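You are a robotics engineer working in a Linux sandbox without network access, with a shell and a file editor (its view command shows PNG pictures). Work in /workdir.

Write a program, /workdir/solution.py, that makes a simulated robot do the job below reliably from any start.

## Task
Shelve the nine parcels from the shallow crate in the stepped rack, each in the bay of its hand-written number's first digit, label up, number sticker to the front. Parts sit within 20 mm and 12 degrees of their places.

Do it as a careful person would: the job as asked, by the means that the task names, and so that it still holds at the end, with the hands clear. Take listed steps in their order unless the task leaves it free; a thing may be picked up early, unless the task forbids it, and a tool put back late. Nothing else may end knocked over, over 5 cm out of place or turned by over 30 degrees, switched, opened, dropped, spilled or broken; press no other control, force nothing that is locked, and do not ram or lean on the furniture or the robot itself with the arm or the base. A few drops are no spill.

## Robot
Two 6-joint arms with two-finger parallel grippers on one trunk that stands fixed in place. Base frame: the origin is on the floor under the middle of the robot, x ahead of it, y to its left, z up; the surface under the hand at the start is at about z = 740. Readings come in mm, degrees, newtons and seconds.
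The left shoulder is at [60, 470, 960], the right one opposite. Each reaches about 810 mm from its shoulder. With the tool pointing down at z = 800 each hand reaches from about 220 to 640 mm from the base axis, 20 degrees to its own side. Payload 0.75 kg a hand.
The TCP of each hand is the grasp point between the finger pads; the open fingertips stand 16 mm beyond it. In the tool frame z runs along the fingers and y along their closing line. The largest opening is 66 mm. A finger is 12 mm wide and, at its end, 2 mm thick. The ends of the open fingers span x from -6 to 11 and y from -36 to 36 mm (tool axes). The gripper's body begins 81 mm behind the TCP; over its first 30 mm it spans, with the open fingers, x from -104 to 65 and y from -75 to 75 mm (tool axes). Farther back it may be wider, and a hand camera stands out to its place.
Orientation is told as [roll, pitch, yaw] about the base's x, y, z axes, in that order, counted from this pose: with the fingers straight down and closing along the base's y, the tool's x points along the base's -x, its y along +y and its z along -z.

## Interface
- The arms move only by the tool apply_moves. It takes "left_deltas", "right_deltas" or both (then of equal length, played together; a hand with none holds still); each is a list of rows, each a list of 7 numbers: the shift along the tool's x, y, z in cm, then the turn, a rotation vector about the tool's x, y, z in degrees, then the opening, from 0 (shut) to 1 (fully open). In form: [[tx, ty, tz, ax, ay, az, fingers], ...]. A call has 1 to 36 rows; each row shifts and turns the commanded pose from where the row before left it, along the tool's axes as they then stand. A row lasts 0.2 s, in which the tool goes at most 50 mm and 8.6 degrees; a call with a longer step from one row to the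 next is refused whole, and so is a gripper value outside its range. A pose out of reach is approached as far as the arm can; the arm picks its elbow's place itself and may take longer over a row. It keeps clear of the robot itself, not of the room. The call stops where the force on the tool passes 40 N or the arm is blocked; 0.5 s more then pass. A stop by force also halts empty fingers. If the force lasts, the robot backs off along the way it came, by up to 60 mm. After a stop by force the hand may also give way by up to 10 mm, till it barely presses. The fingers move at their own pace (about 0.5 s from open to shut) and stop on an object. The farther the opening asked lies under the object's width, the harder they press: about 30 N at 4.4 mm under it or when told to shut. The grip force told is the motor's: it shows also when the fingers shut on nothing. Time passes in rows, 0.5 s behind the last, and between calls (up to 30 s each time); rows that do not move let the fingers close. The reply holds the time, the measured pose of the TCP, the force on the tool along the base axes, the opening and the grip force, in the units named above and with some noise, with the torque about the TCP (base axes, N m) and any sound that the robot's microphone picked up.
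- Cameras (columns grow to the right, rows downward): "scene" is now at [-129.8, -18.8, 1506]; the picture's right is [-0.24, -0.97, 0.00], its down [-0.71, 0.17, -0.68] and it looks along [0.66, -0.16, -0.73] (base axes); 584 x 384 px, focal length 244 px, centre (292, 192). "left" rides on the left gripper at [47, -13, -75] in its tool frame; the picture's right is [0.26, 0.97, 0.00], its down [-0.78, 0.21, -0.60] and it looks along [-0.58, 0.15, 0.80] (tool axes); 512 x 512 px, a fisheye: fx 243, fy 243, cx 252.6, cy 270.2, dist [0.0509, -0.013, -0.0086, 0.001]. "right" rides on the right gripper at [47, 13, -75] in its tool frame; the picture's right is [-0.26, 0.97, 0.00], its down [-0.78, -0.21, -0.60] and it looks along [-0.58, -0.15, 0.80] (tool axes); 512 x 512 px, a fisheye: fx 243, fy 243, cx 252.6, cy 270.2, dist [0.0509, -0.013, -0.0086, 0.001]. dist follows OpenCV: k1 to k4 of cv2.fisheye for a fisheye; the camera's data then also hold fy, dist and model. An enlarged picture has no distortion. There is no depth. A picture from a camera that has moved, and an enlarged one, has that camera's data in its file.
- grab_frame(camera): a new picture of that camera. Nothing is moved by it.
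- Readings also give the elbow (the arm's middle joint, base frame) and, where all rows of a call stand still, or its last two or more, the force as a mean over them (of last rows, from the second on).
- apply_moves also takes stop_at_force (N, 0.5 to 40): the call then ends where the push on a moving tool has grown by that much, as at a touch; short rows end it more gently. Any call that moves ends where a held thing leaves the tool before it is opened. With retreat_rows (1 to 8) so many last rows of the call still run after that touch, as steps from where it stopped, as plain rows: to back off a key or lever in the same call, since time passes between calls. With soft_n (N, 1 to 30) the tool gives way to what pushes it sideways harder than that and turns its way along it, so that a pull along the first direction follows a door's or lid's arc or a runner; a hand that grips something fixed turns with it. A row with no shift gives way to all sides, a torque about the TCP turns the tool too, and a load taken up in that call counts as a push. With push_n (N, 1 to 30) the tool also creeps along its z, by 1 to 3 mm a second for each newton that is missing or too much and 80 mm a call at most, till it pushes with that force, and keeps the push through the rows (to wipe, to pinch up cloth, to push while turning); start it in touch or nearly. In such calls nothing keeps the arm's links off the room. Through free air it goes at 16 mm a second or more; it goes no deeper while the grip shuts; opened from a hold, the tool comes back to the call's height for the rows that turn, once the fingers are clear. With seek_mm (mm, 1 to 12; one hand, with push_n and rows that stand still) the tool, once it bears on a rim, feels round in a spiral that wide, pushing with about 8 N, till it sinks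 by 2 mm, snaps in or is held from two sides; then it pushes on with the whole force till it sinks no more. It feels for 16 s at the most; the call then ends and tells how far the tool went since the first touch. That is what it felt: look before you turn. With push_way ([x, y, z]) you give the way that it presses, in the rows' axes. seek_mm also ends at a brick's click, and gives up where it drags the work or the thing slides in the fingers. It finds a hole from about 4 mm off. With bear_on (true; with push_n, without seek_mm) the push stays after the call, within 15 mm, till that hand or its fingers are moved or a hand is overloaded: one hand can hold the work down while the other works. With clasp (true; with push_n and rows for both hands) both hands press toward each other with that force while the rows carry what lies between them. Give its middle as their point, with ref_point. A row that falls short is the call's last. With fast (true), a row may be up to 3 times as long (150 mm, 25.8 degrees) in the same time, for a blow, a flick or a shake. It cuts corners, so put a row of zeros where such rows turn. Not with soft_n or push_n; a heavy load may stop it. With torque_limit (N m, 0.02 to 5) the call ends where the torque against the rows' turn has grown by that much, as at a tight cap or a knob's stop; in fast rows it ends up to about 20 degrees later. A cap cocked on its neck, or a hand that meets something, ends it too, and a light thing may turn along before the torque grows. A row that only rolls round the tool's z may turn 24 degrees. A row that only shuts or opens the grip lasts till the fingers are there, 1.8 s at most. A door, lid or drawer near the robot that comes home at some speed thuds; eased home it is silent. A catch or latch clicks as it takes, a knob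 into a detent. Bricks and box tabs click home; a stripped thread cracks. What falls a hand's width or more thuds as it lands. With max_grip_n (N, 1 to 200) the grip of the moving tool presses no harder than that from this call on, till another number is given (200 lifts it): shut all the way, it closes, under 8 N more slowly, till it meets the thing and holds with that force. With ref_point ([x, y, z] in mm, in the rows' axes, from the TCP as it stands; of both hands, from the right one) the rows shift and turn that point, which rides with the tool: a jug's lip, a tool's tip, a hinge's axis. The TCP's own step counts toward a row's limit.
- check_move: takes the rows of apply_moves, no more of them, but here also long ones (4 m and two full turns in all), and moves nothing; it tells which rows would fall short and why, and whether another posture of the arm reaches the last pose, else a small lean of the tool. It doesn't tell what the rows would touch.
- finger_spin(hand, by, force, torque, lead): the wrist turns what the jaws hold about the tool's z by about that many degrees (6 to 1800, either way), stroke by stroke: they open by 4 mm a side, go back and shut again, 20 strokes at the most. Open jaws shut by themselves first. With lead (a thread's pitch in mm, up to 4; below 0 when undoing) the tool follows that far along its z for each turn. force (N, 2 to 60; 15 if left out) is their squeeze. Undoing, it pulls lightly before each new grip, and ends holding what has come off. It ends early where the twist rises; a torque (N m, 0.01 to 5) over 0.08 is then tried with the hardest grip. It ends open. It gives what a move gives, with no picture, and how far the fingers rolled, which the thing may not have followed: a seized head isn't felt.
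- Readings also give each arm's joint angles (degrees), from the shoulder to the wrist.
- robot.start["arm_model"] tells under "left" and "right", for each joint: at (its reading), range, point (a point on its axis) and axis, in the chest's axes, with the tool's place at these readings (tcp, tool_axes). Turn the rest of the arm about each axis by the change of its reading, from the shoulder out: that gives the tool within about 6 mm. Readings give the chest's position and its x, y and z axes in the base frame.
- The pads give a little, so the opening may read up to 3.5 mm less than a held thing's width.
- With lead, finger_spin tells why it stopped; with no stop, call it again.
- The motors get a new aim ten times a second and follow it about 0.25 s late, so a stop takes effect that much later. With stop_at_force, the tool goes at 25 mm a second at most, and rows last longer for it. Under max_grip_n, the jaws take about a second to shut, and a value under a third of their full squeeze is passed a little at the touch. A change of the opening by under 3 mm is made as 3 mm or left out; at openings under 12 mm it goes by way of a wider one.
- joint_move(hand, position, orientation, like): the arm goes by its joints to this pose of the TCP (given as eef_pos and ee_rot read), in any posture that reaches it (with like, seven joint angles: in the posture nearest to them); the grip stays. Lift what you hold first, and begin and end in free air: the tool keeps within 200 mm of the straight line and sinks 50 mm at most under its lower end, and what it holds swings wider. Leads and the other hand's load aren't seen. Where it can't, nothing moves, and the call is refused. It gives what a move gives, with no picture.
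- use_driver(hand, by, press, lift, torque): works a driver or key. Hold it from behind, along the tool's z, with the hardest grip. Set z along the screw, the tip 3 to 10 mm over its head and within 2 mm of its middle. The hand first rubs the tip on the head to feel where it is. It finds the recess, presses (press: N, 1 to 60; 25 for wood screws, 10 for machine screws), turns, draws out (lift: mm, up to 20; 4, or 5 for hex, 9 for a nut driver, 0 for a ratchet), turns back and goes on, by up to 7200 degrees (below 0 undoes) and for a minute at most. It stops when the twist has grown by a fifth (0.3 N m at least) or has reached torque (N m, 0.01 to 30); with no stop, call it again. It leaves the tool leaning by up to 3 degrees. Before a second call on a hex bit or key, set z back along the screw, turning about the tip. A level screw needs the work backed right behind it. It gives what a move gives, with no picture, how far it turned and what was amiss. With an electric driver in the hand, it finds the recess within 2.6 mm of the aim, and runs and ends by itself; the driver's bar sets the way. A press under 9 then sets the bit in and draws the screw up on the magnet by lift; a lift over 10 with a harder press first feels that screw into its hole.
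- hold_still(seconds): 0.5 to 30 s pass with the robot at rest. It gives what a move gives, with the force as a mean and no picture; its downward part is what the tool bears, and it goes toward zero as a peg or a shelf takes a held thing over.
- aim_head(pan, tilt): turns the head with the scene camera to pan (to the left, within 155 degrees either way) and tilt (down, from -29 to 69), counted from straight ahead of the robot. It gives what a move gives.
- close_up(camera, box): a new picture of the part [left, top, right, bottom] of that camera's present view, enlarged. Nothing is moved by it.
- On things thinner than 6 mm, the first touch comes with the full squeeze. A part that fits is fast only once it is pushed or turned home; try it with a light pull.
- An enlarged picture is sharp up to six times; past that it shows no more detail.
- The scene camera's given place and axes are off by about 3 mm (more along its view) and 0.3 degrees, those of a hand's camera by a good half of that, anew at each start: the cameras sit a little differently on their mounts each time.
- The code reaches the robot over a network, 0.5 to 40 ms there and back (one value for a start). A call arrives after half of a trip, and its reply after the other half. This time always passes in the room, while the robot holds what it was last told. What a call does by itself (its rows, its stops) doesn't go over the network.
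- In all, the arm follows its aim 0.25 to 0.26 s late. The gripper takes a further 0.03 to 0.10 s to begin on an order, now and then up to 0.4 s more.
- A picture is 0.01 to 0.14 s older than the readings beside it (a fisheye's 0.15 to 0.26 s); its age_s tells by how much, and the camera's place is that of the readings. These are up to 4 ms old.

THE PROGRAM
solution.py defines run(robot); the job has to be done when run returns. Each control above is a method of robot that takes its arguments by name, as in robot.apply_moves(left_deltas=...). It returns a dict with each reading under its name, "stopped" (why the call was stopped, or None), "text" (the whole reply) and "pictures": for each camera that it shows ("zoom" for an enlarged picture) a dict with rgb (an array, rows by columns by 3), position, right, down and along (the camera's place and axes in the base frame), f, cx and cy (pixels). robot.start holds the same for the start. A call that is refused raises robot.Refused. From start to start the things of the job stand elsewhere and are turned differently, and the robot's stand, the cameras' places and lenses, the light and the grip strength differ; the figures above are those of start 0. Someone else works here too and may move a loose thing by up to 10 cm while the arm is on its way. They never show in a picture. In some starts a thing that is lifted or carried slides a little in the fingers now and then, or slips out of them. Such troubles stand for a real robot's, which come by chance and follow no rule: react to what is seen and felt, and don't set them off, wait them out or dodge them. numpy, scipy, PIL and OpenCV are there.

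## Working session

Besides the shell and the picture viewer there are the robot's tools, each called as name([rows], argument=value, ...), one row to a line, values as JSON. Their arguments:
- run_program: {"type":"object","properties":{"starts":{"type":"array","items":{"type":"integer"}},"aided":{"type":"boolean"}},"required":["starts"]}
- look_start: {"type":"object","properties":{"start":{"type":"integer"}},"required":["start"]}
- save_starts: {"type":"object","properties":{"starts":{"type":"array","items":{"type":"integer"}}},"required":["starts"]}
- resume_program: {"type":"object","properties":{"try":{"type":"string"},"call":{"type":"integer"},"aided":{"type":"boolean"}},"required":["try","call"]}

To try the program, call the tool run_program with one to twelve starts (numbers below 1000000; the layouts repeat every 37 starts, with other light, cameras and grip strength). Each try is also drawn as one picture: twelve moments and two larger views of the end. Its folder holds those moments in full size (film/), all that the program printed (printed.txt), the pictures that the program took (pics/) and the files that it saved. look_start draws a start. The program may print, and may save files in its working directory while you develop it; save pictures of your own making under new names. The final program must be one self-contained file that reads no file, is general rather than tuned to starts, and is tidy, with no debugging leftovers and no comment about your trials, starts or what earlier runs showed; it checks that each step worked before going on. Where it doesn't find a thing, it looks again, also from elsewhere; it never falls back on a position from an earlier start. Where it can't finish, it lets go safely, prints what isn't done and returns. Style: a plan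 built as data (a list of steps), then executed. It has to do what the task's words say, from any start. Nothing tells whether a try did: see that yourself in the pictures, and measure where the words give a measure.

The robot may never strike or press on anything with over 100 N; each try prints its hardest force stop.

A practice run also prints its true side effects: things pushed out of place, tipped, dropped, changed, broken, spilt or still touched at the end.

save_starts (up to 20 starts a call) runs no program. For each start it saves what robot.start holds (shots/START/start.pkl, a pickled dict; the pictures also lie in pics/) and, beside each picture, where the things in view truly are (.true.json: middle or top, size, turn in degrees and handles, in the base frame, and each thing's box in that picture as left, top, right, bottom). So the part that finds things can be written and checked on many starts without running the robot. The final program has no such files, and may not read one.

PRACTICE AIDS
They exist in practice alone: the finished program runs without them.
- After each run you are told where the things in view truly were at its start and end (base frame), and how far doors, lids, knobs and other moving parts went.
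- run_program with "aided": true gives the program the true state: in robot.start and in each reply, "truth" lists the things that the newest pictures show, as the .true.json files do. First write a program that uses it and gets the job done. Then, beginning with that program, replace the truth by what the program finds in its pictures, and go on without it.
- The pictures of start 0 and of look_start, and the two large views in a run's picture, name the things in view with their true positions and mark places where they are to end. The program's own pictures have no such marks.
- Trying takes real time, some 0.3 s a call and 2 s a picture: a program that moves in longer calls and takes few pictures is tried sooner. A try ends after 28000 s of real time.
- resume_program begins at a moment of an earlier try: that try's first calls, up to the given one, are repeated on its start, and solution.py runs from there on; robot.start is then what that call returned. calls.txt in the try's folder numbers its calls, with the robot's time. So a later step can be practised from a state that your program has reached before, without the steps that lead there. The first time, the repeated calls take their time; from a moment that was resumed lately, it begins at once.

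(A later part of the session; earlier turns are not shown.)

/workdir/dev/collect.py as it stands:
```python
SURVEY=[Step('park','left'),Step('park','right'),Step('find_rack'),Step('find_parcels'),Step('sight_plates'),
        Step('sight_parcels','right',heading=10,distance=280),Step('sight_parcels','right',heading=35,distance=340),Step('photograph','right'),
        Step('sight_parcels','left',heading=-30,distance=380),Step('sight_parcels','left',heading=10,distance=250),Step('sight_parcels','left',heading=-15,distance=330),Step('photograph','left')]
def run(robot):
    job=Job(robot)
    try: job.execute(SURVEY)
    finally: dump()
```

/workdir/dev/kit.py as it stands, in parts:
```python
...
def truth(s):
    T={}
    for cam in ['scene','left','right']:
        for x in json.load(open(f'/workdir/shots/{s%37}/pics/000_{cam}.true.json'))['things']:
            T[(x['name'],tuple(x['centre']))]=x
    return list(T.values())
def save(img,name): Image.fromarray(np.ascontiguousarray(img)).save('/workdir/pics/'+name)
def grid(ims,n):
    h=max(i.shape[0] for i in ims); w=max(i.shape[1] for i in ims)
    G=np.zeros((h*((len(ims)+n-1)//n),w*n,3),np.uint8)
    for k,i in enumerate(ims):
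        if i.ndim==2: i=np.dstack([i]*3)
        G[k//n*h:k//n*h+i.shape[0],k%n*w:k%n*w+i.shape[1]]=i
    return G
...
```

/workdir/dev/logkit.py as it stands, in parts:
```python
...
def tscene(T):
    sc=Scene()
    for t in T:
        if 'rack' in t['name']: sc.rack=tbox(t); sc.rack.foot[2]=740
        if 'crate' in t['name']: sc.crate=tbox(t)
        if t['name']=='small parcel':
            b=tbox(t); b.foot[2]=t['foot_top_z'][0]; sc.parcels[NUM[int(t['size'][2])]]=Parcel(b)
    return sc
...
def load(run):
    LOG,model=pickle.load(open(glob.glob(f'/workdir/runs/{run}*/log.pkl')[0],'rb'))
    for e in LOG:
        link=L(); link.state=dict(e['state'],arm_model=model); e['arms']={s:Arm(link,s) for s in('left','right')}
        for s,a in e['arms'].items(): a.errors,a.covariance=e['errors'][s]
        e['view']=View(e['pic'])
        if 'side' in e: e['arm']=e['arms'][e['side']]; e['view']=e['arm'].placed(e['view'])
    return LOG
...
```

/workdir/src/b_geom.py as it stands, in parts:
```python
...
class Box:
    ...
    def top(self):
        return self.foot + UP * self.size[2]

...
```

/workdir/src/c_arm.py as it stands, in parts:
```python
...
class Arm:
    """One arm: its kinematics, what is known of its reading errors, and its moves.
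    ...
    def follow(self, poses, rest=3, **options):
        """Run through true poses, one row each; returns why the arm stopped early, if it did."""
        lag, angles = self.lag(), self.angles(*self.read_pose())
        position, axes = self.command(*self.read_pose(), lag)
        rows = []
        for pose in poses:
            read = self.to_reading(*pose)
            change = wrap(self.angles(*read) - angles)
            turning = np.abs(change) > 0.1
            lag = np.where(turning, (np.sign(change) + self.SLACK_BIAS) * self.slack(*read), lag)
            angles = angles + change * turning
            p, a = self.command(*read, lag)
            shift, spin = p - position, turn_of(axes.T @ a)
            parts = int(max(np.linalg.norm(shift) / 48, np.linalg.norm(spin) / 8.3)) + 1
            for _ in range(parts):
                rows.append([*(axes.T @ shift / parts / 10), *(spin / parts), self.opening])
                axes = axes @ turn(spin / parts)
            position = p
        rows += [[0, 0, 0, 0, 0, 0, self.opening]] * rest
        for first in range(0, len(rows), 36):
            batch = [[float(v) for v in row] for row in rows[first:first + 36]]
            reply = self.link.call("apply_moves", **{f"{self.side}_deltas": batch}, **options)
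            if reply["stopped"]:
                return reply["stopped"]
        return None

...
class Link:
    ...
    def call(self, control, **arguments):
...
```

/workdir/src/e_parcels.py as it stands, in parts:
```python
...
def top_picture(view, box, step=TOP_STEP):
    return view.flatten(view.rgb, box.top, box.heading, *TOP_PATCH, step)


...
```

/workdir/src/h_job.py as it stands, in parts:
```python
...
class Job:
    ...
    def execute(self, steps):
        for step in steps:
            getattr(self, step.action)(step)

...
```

run_program(starts=[3,29], aided=true)

```text
start 3: the program ran to its end; ended at 46 s after 46 calls; force stops 0; side effects: none; picture: runs/016_start3/film.png
truly, at the start (base frame, mm): small parcel middle [515.0, 209.0, 776.0], turned -94.0 degrees; small parcel middle [372.0, 180.0, 784.0], turned 89.0 degrees; small parcel middle [522.0, 397.0, 774.0], turned -92.0 degrees; small parcel middle [381.0, 422.0, 780.0], turned -94.0 degrees; small parcel middle [512.0, 115.0, 778.0], turned 89.0 degrees; small parcel middle [378.0, 341.0, 786.0], turned -92.0 degrees; small parcel middle [519.0, 303.0, 782.0], turned 86.0 degrees; small parcel middle [369.0, 100.0, 775.0], turned -91.0 degrees; small parcel middle [375.0, 261.0, 773.0], turned -92.0 degrees; stepped parcel rack middle [465.0, -225.0, 842.0], turned -90.0 degrees; shallow parcel crate middle [446.0, 258.0, 769.0], turned -92.0 degrees; battery cover middle [420.0, 545.0, 748.0], turned 3.0 degrees; battery cover middle [330.0, 545.0, 748.0], turned -3.0 degrees; battery cover middle [510.0, 545.0, 748.0], turned 1.0 degrees; handheld scanner middle [381.0, 650.0, 751.0], turned -93.0 degrees; battery cover middle [600.0, 545.0, 748.0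], turned -1.0 degrees
truly, at the end (base frame, mm): small parcel middle [515.0, 209.0, 776.0], turned -94.0 degrees; small parcel middle [372.0, 180.0, 784.0], turned 89.0 degrees; small parcel middle [522.0, 397.0, 774.0], turned -92.0 degrees; small parcel middle [381.0, 422.0, 780.0], turned -94.0 degrees; small parcel middle [512.0, 115.0, 778.0], turned 89.0 degrees; small parcel middle [378.0, 341.0, 786.0], turned -92.0 degrees; small parcel middle [519.0, 303.0, 782.0], turned 86.0 degrees; small parcel middle [369.0, 100.0, 775.0], turned -91.0 degrees; small parcel middle [375.0, 261.0, 773.0], turned -92.0 degrees; shallow parcel crate middle [446.0, 258.0, 769.0], turned -92.0 degrees; stepped parcel rack middle [465.0, -225.0, 842.0], turned -90.0 degrees; battery cover middle [510.0, 545.0, 748.0], turned 1.0 degrees; battery cover middle [420.0, 545.0, 748.0], turned 3.0 degrees
plates 173
plates 150
plates 129
plates 185
labels 8
labels 9
labels 9
labels 8
labels 9

start 29: the program ran to its end; ended at 45 s after 46 calls; force stops 0; side effects: none; picture: runs/016_start29/film.png
truly, at the start (base frame, mm): small parcel middle [456.0, 183.0, 776.0], turned -104.0 degrees; small parcel middle [310.0, 180.0, 784.0], turned 79.0 degrees; small parcel middle [496.0, 367.0, 774.0], turned -102.0 degrees; small parcel middle [361.0, 417.0, 780.0], turned -104.0 degrees; small parcel middle [437.0, 91.0, 778.0], turned 79.0 degrees; small parcel middle [344.0, 338.0, 786.0], turned -102.0 degrees; small parcel middle [476.0, 275.0, 782.0], turned 76.0 degrees; small parcel middle [293.0, 102.0, 775.0], turned -101.0 degrees; small parcel middle [327.0, 259.0, 773.0], turned -102.0 degrees; stepped parcel rack middle [366.0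, -225.0, 842.0], turned -90.0 degrees; shallow parcel crate middle [397.0, 244.0, 769.0], turned -102.0 degrees; battery cover middle [410.0, 545.0, 748.0], turned 1.0 degrees; battery cover middle [320.0, 545.0, 748.0], turned 3.0 degrees; battery cover middle [500.0, 545.0, 748.0], turned -1.0 degrees; battery cover middle [230.0, 545.0, 748.0], turned -3.0 degrees
truly, at the end (base frame, mm): small parcel middle [456.0, 183.0, 776.0], turned -104.0 degrees; small parcel middle [310.0, 180.0, 784.0], turned 79.0 degrees; small parcel middle [496.0, 367.0, 774.0], turned -102.0 degrees; small parcel middle [361.0, 417.0, 780.0], turned -104.0 degrees; small parcel middle [437.0, 91.0, 778.0], turned 79.0 degrees; small parcel middle [344.0, 338.0, 786.0], turned -102.0 degrees; small parcel middle [476.0, 275.0, 782.0], turned 76.0 degrees; small parcel middle [293.0, 102.0, 775.0], turned -101.0 degrees; small parcel middle [327.0, 259.0, 773.0], turned -102.0 degrees; shallow parcel crate middle [397.0, 244.0, 769.0], turned -102.0 degrees; stepped parcel rack middle [366.0, -225.0, 842.0], turned -90.0 degrees; battery cover middle [410.0, 545.0, 748.0], turned 1.0 degrees; battery cover middle [500.0, 545.0, 748.0], turned -1.0 degrees
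plates 170
plates 146
plates 120
plates 179
labels 8
labels 8
labels 9
labels 8
labels 9
```

```bash
cd /workdir/dev; cat >> logkit.py <<'EOF'
class Replay:
    class Refused(Exception): pass
    def __init__(self,run):
        self.dir=sorted(glob.glob(f'/workdir/runs/{run}'))[0]; self.log=pickle.load(open(self.dir+'/log.pkl','rb')); self.start=self.log[0][2]; self.k=0
        self.seed=int(self.dir.split('start')[-1]); self.truth=tscene(truth(self.seed))
    def __getattr__(self,name):
        def f(**k):
            self.k+=1; c,_,r,_=self.log[self.k]; assert c==name,(c,name,self.k); return r
        return f
def replay(run,steps):
    R=Replay(run); job=Job(R)
    def travel(arm,goal):
        while R.log[R.k+1][0]=='apply_moves': job.link.call('apply_moves')
    job.travel=travel; Arm.slide=lambda s,*a,**k: travel(s,None)
    job.execute(steps); return R,job
def nearest(R,box): return min(R.truth.parcels.items(),key=lambda p:np.linalg.norm((p[1].box.top-box.top)[:2]))
exec(open('/workdir/dev/collect.py').read().split('def run')[0])
EOF
cat > t4.py <<'EOF'
from logkit import *
ims=[]
for run in ('016_start3','016_start29'):
    R,job=replay(run,SURVEY); P=list(job.scene.parcels.values())
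    print('rack',job.scene.rack.foot-R.truth.rack.foot,'crate',job.scene.crate.foot-R.truth.crate.foot,job.scene.crate.heading-R.truth.crate.heading,job.crate_view.focal)
    print(np.array([p.box.top[2]-nearest(R,p.box)[1].box.top[2] for p in P]),[round(v.focal[0]) for _,v in job.close_views],job.close_views[0][1].rgb.shape)
    if run.endswith('3'):
      for p,v in job.close_views: ims.append(top_picture(v,p.box))
      ims+=[top_picture(job.crate_view,p.box) for p in P]
save(grid(ims,9),'a.png')
EOF
python t4.py
```

```text
plates 173
plates 150
plates 129
plates 185
labels 8
labels 9
labels 9
labels 8
labels 9
rack [-5.15  0.19  0.  ] crate [-8.58 -7.33  0.  ] -0.20259809494018555 [904.8 904.8]
[1.33 3.49 2.72 2.55 2.87 3.31 3.85 3.26 3.18] [245, 536, 903, 203, 760, 918, 640, 1360, 1137, 281, 553, 313, 472, 266, 1002, 925, 949, 931] (512, 512, 3)
plates 170
plates 146
plates 120
plates 179
labels 8
labels 8
labels 9
labels 8
labels 9
rack [-4.2  -1.82  0.  ] crate [-9.2  -9.12  0.  ] -0.094757080078125 [871.6 871.6]
[2.02 3.59 4.46 3.88 3.48 5.24 4.37 2.9  3.87] [196, 193, 735, 1007, 1274, 273, 660, 1329, 1012, 270, 232, 485, 263, 304, 808, 871, 975, 888] (512, 512, 3)
```

View /workdir/pics/a.png

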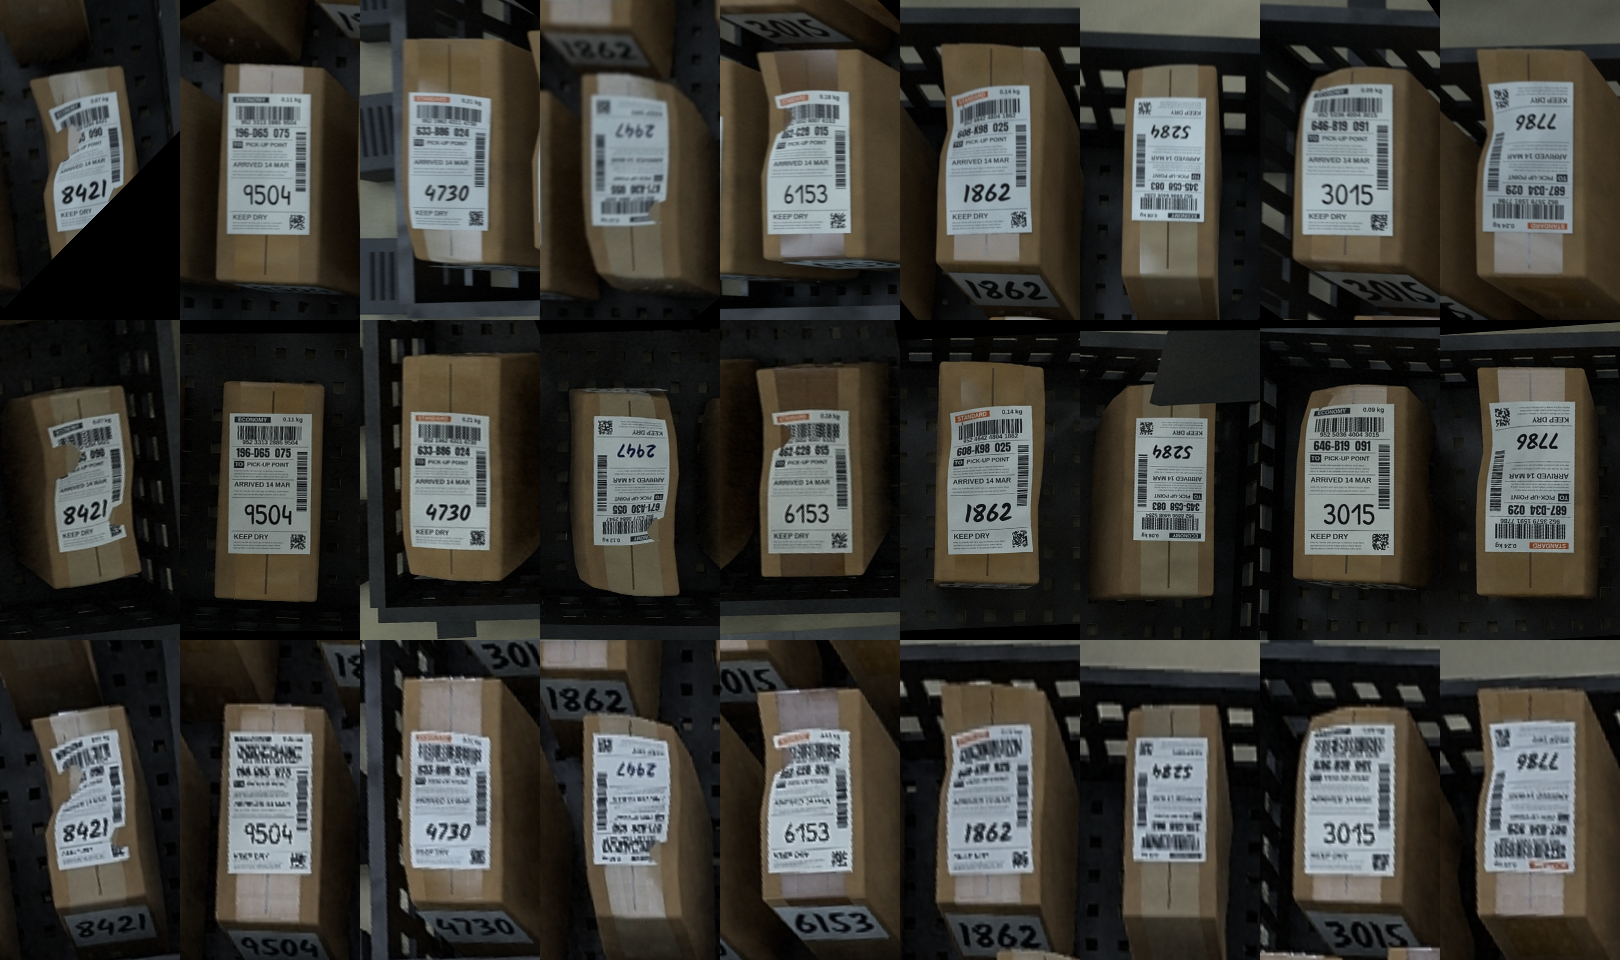

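```bash
cd /workdir && ls && ls src dev && wc -l src/* dev/*.py && cat dev/build.sh && cat src/a_head.py src/b_geom.py
```

```text
dev
pics
runs
shots
solution.py
src
start0
dev:
aid1.py
build.sh
cal.py
cal1.pkl
cal12.pkl
cal2.py
cal3.py
cal7.pkl
collect.py
hook.py
kit.py
lab0.py
lag.py
lag2.py
lag3.py
lag4.py
lag5.py
lag_exp.py
logkit.py
mv.py
mv2.py
plan_test.py
rack0.py
rack1.py
rack2.py
rackfit.pkl
replay_cal.py
t1.py
t2.py
t3.py
t4.py

src:
a_head.py
b_geom.py
c_arm.py
d_rack.py
e_parcels.py
f_scene.py
g_plan.py
h_job.py
   26 src/a_head.py
  142 src/b_geom.py
  232 src/c_arm.py
  154 src/d_rack.py
  138 src/e_parcels.py
   26 src/f_scene.py
  184 src/g_plan.py
  189 src/h_job.py
   84 dev/aid1.py
   42 dev/cal.py
   33 dev/cal2.py
   22 dev/cal3.py
    7 dev/collect.py
   34 dev/hook.py
   67 dev/kit.py
   18 dev/lab0.py
   25 dev/lag.py
   35 dev/lag2.py
   12 dev/lag3.py
   16 dev/lag4.py
   15 dev/lag5.py
   26 dev/lag_exp.py
   47 dev/logkit.py
   26 dev/mv.py
   30 dev/mv2.py
   26 dev/plan_test.py
   19 dev/rack0.py
   62 dev/rack1.py
   18 dev/rack2.py
   17 dev/replay_cal.py
   11 dev/t1.py
   15 dev/t2.py
   16 dev/t3.py
   10 dev/t4.py
 1824 total
#!/bin/bash
cd /workdir
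cat src/[a-y]_*.py "$@" > solution.py
python -c "import ast;ast.parse(open('/workdir/solution.py').read())" && wc -l solution.py
"""Shelve nine numbered parcels from the crate in the stepped rack.

The head camera finds the rack, the crate and the parcels.  The hand cameras
sight the rack's number plates to learn how far each arm truly is from its
readings, and measure every parcel again just before it is gripped.  A parcel
that the right hand cannot shelve in one go (too far off, or sticker to the
back) is first set down on the flat deck between the arms.

Lengths are in mm and angles in degrees.  A heading is a direction in the floor
plane, counted from the base's x; a pitch leans the fingers towards the heading.
"""
from dataclasses import dataclass, field, replace
from itertools import product

import cv2
import numpy as np
from scipy.linalg import block_diag
from scipy.ndimage import map_coordinates
from scipy.optimize import least_squares, linear_sum_assignment
from scipy.spatial.transform import Rotation

UP = np.array([0.0, 0.0, 1.0])
TABLE_Z = 740.0
DECK_Z = 833.0
DECK_EDGE = 185.0


# ---------------------------------------------------------------- geometry

def turn(rotvec):
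    """Rotation matrix of a rotation vector in degrees."""
    return Rotation.from_rotvec(np.asarray(rotvec, float), degrees=True).as_matrix()


def turn_of(matrix):
    return Rotation.from_matrix(matrix).as_rotvec(degrees=True)


def about_z(angle):
    c, s = np.cos(np.radians(angle)), np.sin(np.radians(angle))
    return np.array([[c, -s, 0.0], [s, c, 0.0], [0.0, 0.0, 1.0]])


def wrap(angle, period=360.0):
    return (angle + period / 2) % period - period / 2


def unit(v):
    return v / np.maximum(np.linalg.norm(v, axis=-1, keepdims=True), 1e-9)


def tool_axes(heading, pitch):
    return about_z(heading) @ turn([0, -pitch, 0]) @ np.diag([-1.0, 1.0, -1.0])


def lattice(*axes):
    return np.array(list(product(*axes)), float)


@dataclass
class Pose:
    """A pose of a hand whose fingers close on a level line."""
    position: np.ndarray
    heading: float
    pitch: float

    @property
    def axes(self):
        return tool_axes(self.heading, self.pitch)

    def shifted(self, ahead=0.0, up=0.0):
        return replace(self, position=self.position + about_z(self.heading) @ [ahead, 0, up])


@dataclass
class Box:
    """An upright box: middle of its foot, heading, and length, width, height."""
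    foot: np.ndarray
    heading: float
    size: np.ndarray

    @property
    def top(self):
        return self.foot + UP * self.size[2]

    def world(self, points):
        return np.asarray(points, float) @ about_z(self.heading).T + self.foot

    def local(self, points):
        return (np.asarray(points, float) - self.foot) @ about_z(self.heading)

    def part(self, x, y, z):
        """The box spanned by three ranges in this box's own axes."""
        return Box(self.world([np.mean(x), np.mean(y), z[0]]), self.heading, np.ptp([x, y, z], axis=1).astype(float))

    def distance(self, points):
        """Signed distance of points from the box."""
        over = np.abs(self.local(points) - UP * self.size[2] / 2) - self.size / 2
        return np.linalg.norm(np.maximum(over, 0), axis=-1) + np.minimum(over.max(-1), 0)

    def skin(self):
        """Points spread over the edges and faces."""
        return self.world(lattice(np.linspace(-0.5, 0.5, 5), (-0.5, 0, 0.5), (0, 0.5, 1)) * self.size)


class View:
    """A picture with the camera that took it."""

    def __init__(self, picture):
        self.rgb = np.asarray(picture["rgb"])
        self.position = np.array(picture["position"], float)
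        axes = np.column_stack([picture["right"], picture["down"], picture["along"]])
        self.axes = Rotation.from_matrix(axes).as_matrix()
        self.focal = np.array([picture["f"], picture.get("fy", picture["f"])], float)
        self.centre = np.array([picture["cx"], picture["cy"]], float)
        self.fisheye = np.array(picture["dist"], float) if picture.get("model") == "fisheye" else None

    def moved(self, pivot, shift, rotation):
        """The same picture, its camera turned about a pivot and then shifted."""
        other = object.__new__(View)
        other.__dict__.update(self.__dict__)
        other.position = rotation @ (self.position - pivot) + pivot + shift
        other.axes = rotation @ self.axes
        return other

    def project(self, points):
        c = (np.asarray(points, float) - self.position) @ self.axes
        if self.fisheye is None:
            scale = 1 / np.maximum(c[..., 2], 1e-3)
        else:
            radius = np.maximum(np.hypot(c[..., 0], c[..., 1]), 1e-9)
            angle = np.minimum(np.arctan2(radius, c[..., 2]), 1.5)
            scale = angle * np.polyval([*self.fisheye[::-1], 1], angle ** 2) / radius
        return c[..., :2] * scale[..., None] * self.focal + self.centre

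    def sample(self, image, pixels, outside=np.nan):
        return map_coordinates(image, [pixels[..., 1] - 0.5, pixels[..., 0] - 0.5], order=1, cval=outside)

    def flatten(self, image, middle, heading, length, width, step):
        """Map of a level plane as seen from above, with the heading pointing up."""
        rows = length / 2 - (np.arange(round(length / step)) + 0.5) * step
        columns = width / 2 - (np.arange(round(width / step)) + 0.5) * step
        frame = about_z(heading)
        points = middle + rows[:, None, None] * frame[:, 0] + columns[None, :, None] * frame[:, 1]
        pixels = (self.project(points) - 0.5).astype(np.float32)
        return cv2.remap(image, pixels[..., 0], pixels[..., 1], cv2.INTER_LINEAR)



def contrast(view, image, inside, outside):
    """How much brighter an image is at one set of points than at another."""
    values = [view.sample(image, view.project(points), 0.0).mean(-1) for points in (inside, outside)]
    return values[0] - values[1]


def best_place(view, image, inside, outside, spots, headings):
    """The spot and heading at which a pattern of points shows the most contrast."""
    scores = np.array([contrast(view, image, *(spots[:, None] + points @ about_z(heading).T
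                                               for points in (inside, outside))) for heading in headings])
    row, column = np.unravel_index(scores.argmax(), scores.shape)
    return spots[column], float(headings[row])


def best_turns(view, pivot, image, inside, outside):
    """Small turns of a camera, ranked by the contrast that a pattern of points then shows."""
    turns = lattice(*[np.arange(-9, 9.1, 1.5)] * 3)
    turned_back = [(points - pivot) @ turn(turns) + pivot for points in (inside, outside)]
    return turns[np.argsort(-contrast(view, image, *turned_back))]
```

```bash
cd /workdir && cat src/c_arm.py
```

```text
# ---------------------------------------------------------------- arms

class Trouble(Exception):
    """A step did not work out; the job goes on from a fresh look."""


class Arm:
    """One arm: its kinematics, what is known of its reading errors, and its moves.

    Poses given to and returned by the public methods are true poses.  The
    reading errors are joint offsets (6), a shift (3) and tilt (2) of the
    shoulder, link lengths (3) and sag under weight (2), kept in a Kalman filter.
    """
    ERROR_SPREAD = np.array([2, 1.2, 1.2, 4, 2, 3, 6, 6, 6, 0.5, 0.5, 2, 2, 1.5, 0.3, 0.3])
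    UNMODELLED = np.diag(np.array([0.8, 0.8, 0.8, 0.25, 0.25, 0.2]) ** 2)
    SHOULDER_CRANK = 11.3
    GIVE = np.array([0.33, 0.46, 0.46, 1.3, 1.0, 0.0])
    SLACK = np.array([0.06, -0.03, 0.38, 0.08, 0.2, 0.0])
    SLACK_PER_LEVER = np.array([0, 0.0016, 0, 0, 0, 0])
    SLACK_BIAS = np.array([0, -0.37, -0.17, 0, 0, 0])

    def __init__(self, link, side):
        self.link, self.side = link, side
        self.sign = 1.0 if side == "left" else -1.0
        model = link.state["arm_model"][side]
        points = np.array(model["point"] + [model["tcp"]]) + link.state["chest position"]
        self.shoulder = points[1]
        self.upper, self.fore, self.hand = (np.linalg.norm(points[a] - points[b]) for a, b in ((3, 1), (5, 3), (7, 5)))
        self.errors = np.zeros(len(self.ERROR_SPREAD))
        self.covariance = np.diag(self.ERROR_SPREAD ** 2)
        self.load = 0.0
        self.opening = 1.0

    def reading(self, name):
        return self.link.state[f"{self.side}_{name}"]

    def read_pose(self):
        axes = Rotation.from_euler("xyz", self.reading("ee_rot"), degrees=True).as_matrix() @ tool_axes(0, 0)
        return np.array(self.reading("eef_pos"), float), axes

    def skeleton(self, position, axes):
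        """Elbow, wrist and the six joint axes for a pose as read."""
        wrist = position - self.hand * axes[:, 2]
        span = np.linalg.norm(wrist - self.shoulder)
        along = (wrist - self.shoulder) / span
        hinge = unit(np.cross(UP, along))
        ahead = min((span ** 2 + self.upper ** 2 - self.fore ** 2) / (2 * span), self.upper)
        elbow = self.shoulder + ahead * along + np.sqrt(self.upper ** 2 - ahead ** 2) * np.cross(along, hinge)
        forearm = unit(wrist - elbow)
        return elbow, wrist, [UP, hinge, hinge, forearm, unit(np.cross(forearm, axes[:, 2])), axes[:, 2]]

    def ease(self, position, axes):
        """How far a true pose lies inside the arm's range: 1 is ample, below 0 is out."""
        position, axes = self.to_reading(position, axes, rounds=1)
        elbow, wrist, joints = self.skeleton(position, axes)
        span = np.linalg.norm(wrist - self.shoulder)
        upper = elbow - self.shoulder
        lean = np.degrees(np.arctan2(upper @ np.cross(joints[1], UP), upper[2])) - self.SHOULDER_CRANK
        bend = np.degrees(np.arccos(np.clip(joints[3] @ joints[5], -1, 1)))
        twist = np.degrees(np.arccos(np.clip(joints[1] @ joints[4], -1, 1)))
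        spin = np.degrees(np.arccos(np.clip(joints[4] @ axes[:, 1], -1, 1)))
        return min(1.0, (self.upper + self.fore - 8 - span) / 35, (span - 140) / 40, (68 - lean) / 8,
                   (bend - 8) / 20, (122 - bend) / 10, (115 - twist) / 25, (168 - spin) / 15)

    def to_true(self, position, axes, errors=None):
        e = self.errors if errors is None else errors
        elbow, wrist, joints = self.skeleton(position, axes)
        outward = np.cross(joints[1], UP)
        angles = e[:6].copy()
        angles[1:3] += e[14:16] * ((wrist - [self.shoulder, elbow]) @ outward - [400, 250]) / 200
        stretch = [unit(elbow - self.shoulder) * e[11], joints[3] * e[12], joints[5] * e[13]]
        position = position + sum(stretch)
        pivots = [self.shoulder] * 2 + [elbow + stretch[0]] + [wrist + stretch[0] + stretch[1]] * 3
        turns = turn(np.vstack([[e[9], e[10], 0], np.array(joints) * angles[:, None]]))
        for rotation, pivot in zip(turns[::-1], ([self.shoulder] + pivots)[::-1]):
            position, axes = rotation @ (position - pivot) + pivot, rotation @ axes
        return position + e[6:9], axes

    def to_reading(self, position, axes, rounds=3):
        p, a = position, axes
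        for _ in range(rounds):
            got_p, got_a = self.to_true(p, a)
            p, a = p + position - got_p, a @ got_a.T @ axes
        return p, a

    def pose(self):
        return self.to_true(*self.read_pose())

    def as_pose(self):
        position, axes = self.pose()
        heading = np.degrees(np.arctan2(-axes[0, 1], axes[1, 1]))
        return Pose(position, heading, np.degrees(np.arctan2(axes[:, 2] @ about_z(heading)[:, 0], -axes[2, 2])))

    def sensitivity(self):
        """Derivative of the present true pose (shift, turn) by the errors."""
        read = self.read_pose()
        position, axes = self.to_true(*read)
        nudged = (self.to_true(*read, self.errors + 0.01 * step) for step in np.eye(len(self.errors)))
        return np.array([np.r_[p - position, turn_of(a @ axes.T)] for p, a in nudged]).T / 0.01

    def doubt(self):
        """Covariance of the present true pose."""
        jacobian = self.sensitivity()
        return jacobian @ self.covariance @ jacobian.T + self.UNMODELLED

    def learn(self, offset, information):
        """Take in a sighting whose best fit, given the present doubt, moves the hand by `offset`."""
        jacobian, scatter = self.sensitivity(), np.linalg.inv(information + 1e-6 * np.eye(6))
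        seen = offset + scatter @ np.linalg.solve(self.doubt(), offset)
        gain = self.covariance @ jacobian.T @ np.linalg.inv(self.doubt() + scatter)
        self.errors = self.errors + gain @ seen
        self.covariance = self.covariance - gain @ jacobian @ self.covariance

    def look(self):
        """A picture of the hand camera, placed where the camera truly is."""
        return self.placed(self.link.grab(self.side))

    def placed(self, view):
        (read_p, read_a), (true_p, true_a) = self.read_pose(), self.pose()
        return view.moved(read_p, true_p - read_p, true_a @ read_a.T)

    def angles(self, position, axes):
        """The six joint angles of a pose as read."""
        elbow, _, joints = self.skeleton(position, axes)
        upper = unit(elbow - self.shoulder)
        before = np.array([[0.0, 1.0, 0.0], UP, upper, joints[1], joints[3], joints[4]])
        after = np.array([joints[1], upper, joints[3], joints[4], joints[5], axes[:, 1]])
        return np.degrees(np.arctan2((np.cross(before, after) * joints).sum(1), (before * after).sum(1)))

    def lag(self):
        """How far each joint is held back by friction, as the motors' torques tell."""
        elbow, wrist, joints = self.skeleton(*self.read_pose())
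        force = np.array(self.reading("force")) + UP * self.load
        levers = (wrist - [self.shoulder, self.shoulder, elbow]) / 1000
        moments = np.vstack([np.cross(levers, force), [self.reading("moment")] * 3])
        return -self.GIVE * (moments * joints).sum(1)

    def slack(self, position, axes):
        """The lag of each joint while it turns."""
        return self.SLACK + self.SLACK_PER_LEVER * np.linalg.norm((position - self.hand * axes[:, 2] - self.shoulder)[:2])

    def command(self, position, axes, lag):
        """The pose to ask for so that the joints, lagging and sagging, come to rest at a pose as read."""
        offsets = lag - self.slack(position, axes) * [0, 0.7, 0.7, 0, 0, 0]
        return self.to_true(position, axes, np.r_[offsets, np.zeros(len(self.errors) - 6)])

    def follow(self, poses, rest=3, **options):
        """Run through true poses, one row each; returns why the arm stopped early, if it did."""
        lag, angles = self.lag(), self.angles(*self.read_pose())
        position, axes = self.command(*self.read_pose(), lag)
        rows = []
        for pose in poses:
            read = self.to_reading(*pose)
            change = wrap(self.angles(*read) - angles)
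            turning = np.abs(change) > 0.1
            lag = np.where(turning, (np.sign(change) + self.SLACK_BIAS) * self.slack(*read), lag)
            angles = angles + change * turning
            p, a = self.command(*read, lag)
            shift, spin = p - position, turn_of(axes.T @ a)
            parts = int(max(np.linalg.norm(shift) / 48, np.linalg.norm(spin) / 8.3)) + 1
            for _ in range(parts):
                rows.append([*(axes.T @ shift / parts / 10), *(spin / parts), self.opening])
                axes = axes @ turn(spin / parts)
            position = p
        rows += [[0, 0, 0, 0, 0, 0, self.opening]] * rest
        for first in range(0, len(rows), 36):
            batch = [[float(v) for v in row] for row in rows[first:first + 36]]
            reply = self.link.call("apply_moves", **{f"{self.side}_deltas": batch}, **options)
            if reply["stopped"]:
                return reply["stopped"]
        return None

    def line(self, position, axes, pace):
        """Poses on the straight way from here, `pace` mm apart."""
        p, a = self.pose()
        spin = turn_of(axes @ a.T)
        count = int(max(np.linalg.norm(position - p) / pace, np.linalg.norm(spin) / 5, 2)) + 1
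        return [(p + (position - p) * t, turn(spin * t) @ a) for t in np.arange(1, count + 1) / count]

    def slide(self, pose, pace=15.0):
        """Go straight to a pose; returns the miss along the heading, to its left and upward."""
        stopped = self.follow(self.line(pose.position, pose.axes, pace))
        if stopped:
            raise Trouble(f"the {self.side} hand was stopped: {stopped}")
        return (self.pose()[0] - pose.position) @ about_z(pose.heading)

    def descend(self, pose, entry):
        """Come straight down to a pose; returns how far the hand stayed above it.

        The soft joints keep best to their line while they go on sinking, so the hand
        is lined up on the way, before the tight part begins `entry` mm above the pose.
        """
        for extra in (14, 9, 5, 2, 12, 7, 3, 0):
            miss = self.slide(pose.shifted(up=entry + extra), pace=7.0)
            if extra < 10 and abs(miss[1]) < 1.3 and abs(miss[0]) < 3:
                break
        for height in (entry * 0.55, entry * 0.2, 0, 0):
            miss = self.slide(pose.shifted(up=height), pace=6.0)
            if miss[2] > 12 or height == 0 and miss[2] < 2:
                break
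        return miss[2] + height

    def set_opening(self, opening, rest=3, **options):
        self.opening = float(np.clip(opening, 0, 1))
        return self.follow([], rest=rest, **options)


class Link:
    """The robot, with its latest readings."""

    def __init__(self, robot):
        self.robot = robot
        self.state = dict(robot.start)

    def call(self, control, **arguments):
        try:
            reply = getattr(self.robot, control)(**arguments)
        except self.robot.Refused as refusal:
            raise Trouble(f"{control} was refused: {refusal}") from None
        self.state.update(reply)
        return reply


    def grab(self, camera):
        return View(self.call("grab_frame", camera=camera)["pictures"][camera])

    def enlarge(self, camera, view, points):
        """An enlarged picture of the part of a camera's view that holds some points."""
        pixels = np.clip(view.project(points), 0, view.rgb.shape[1::-1])
        box = [int(value) for value in (*pixels.min(0), *np.ceil(pixels.max(0)))]
        return View(self.call("close_up", camera=camera, box=box)["pictures"]["zoom"])
```

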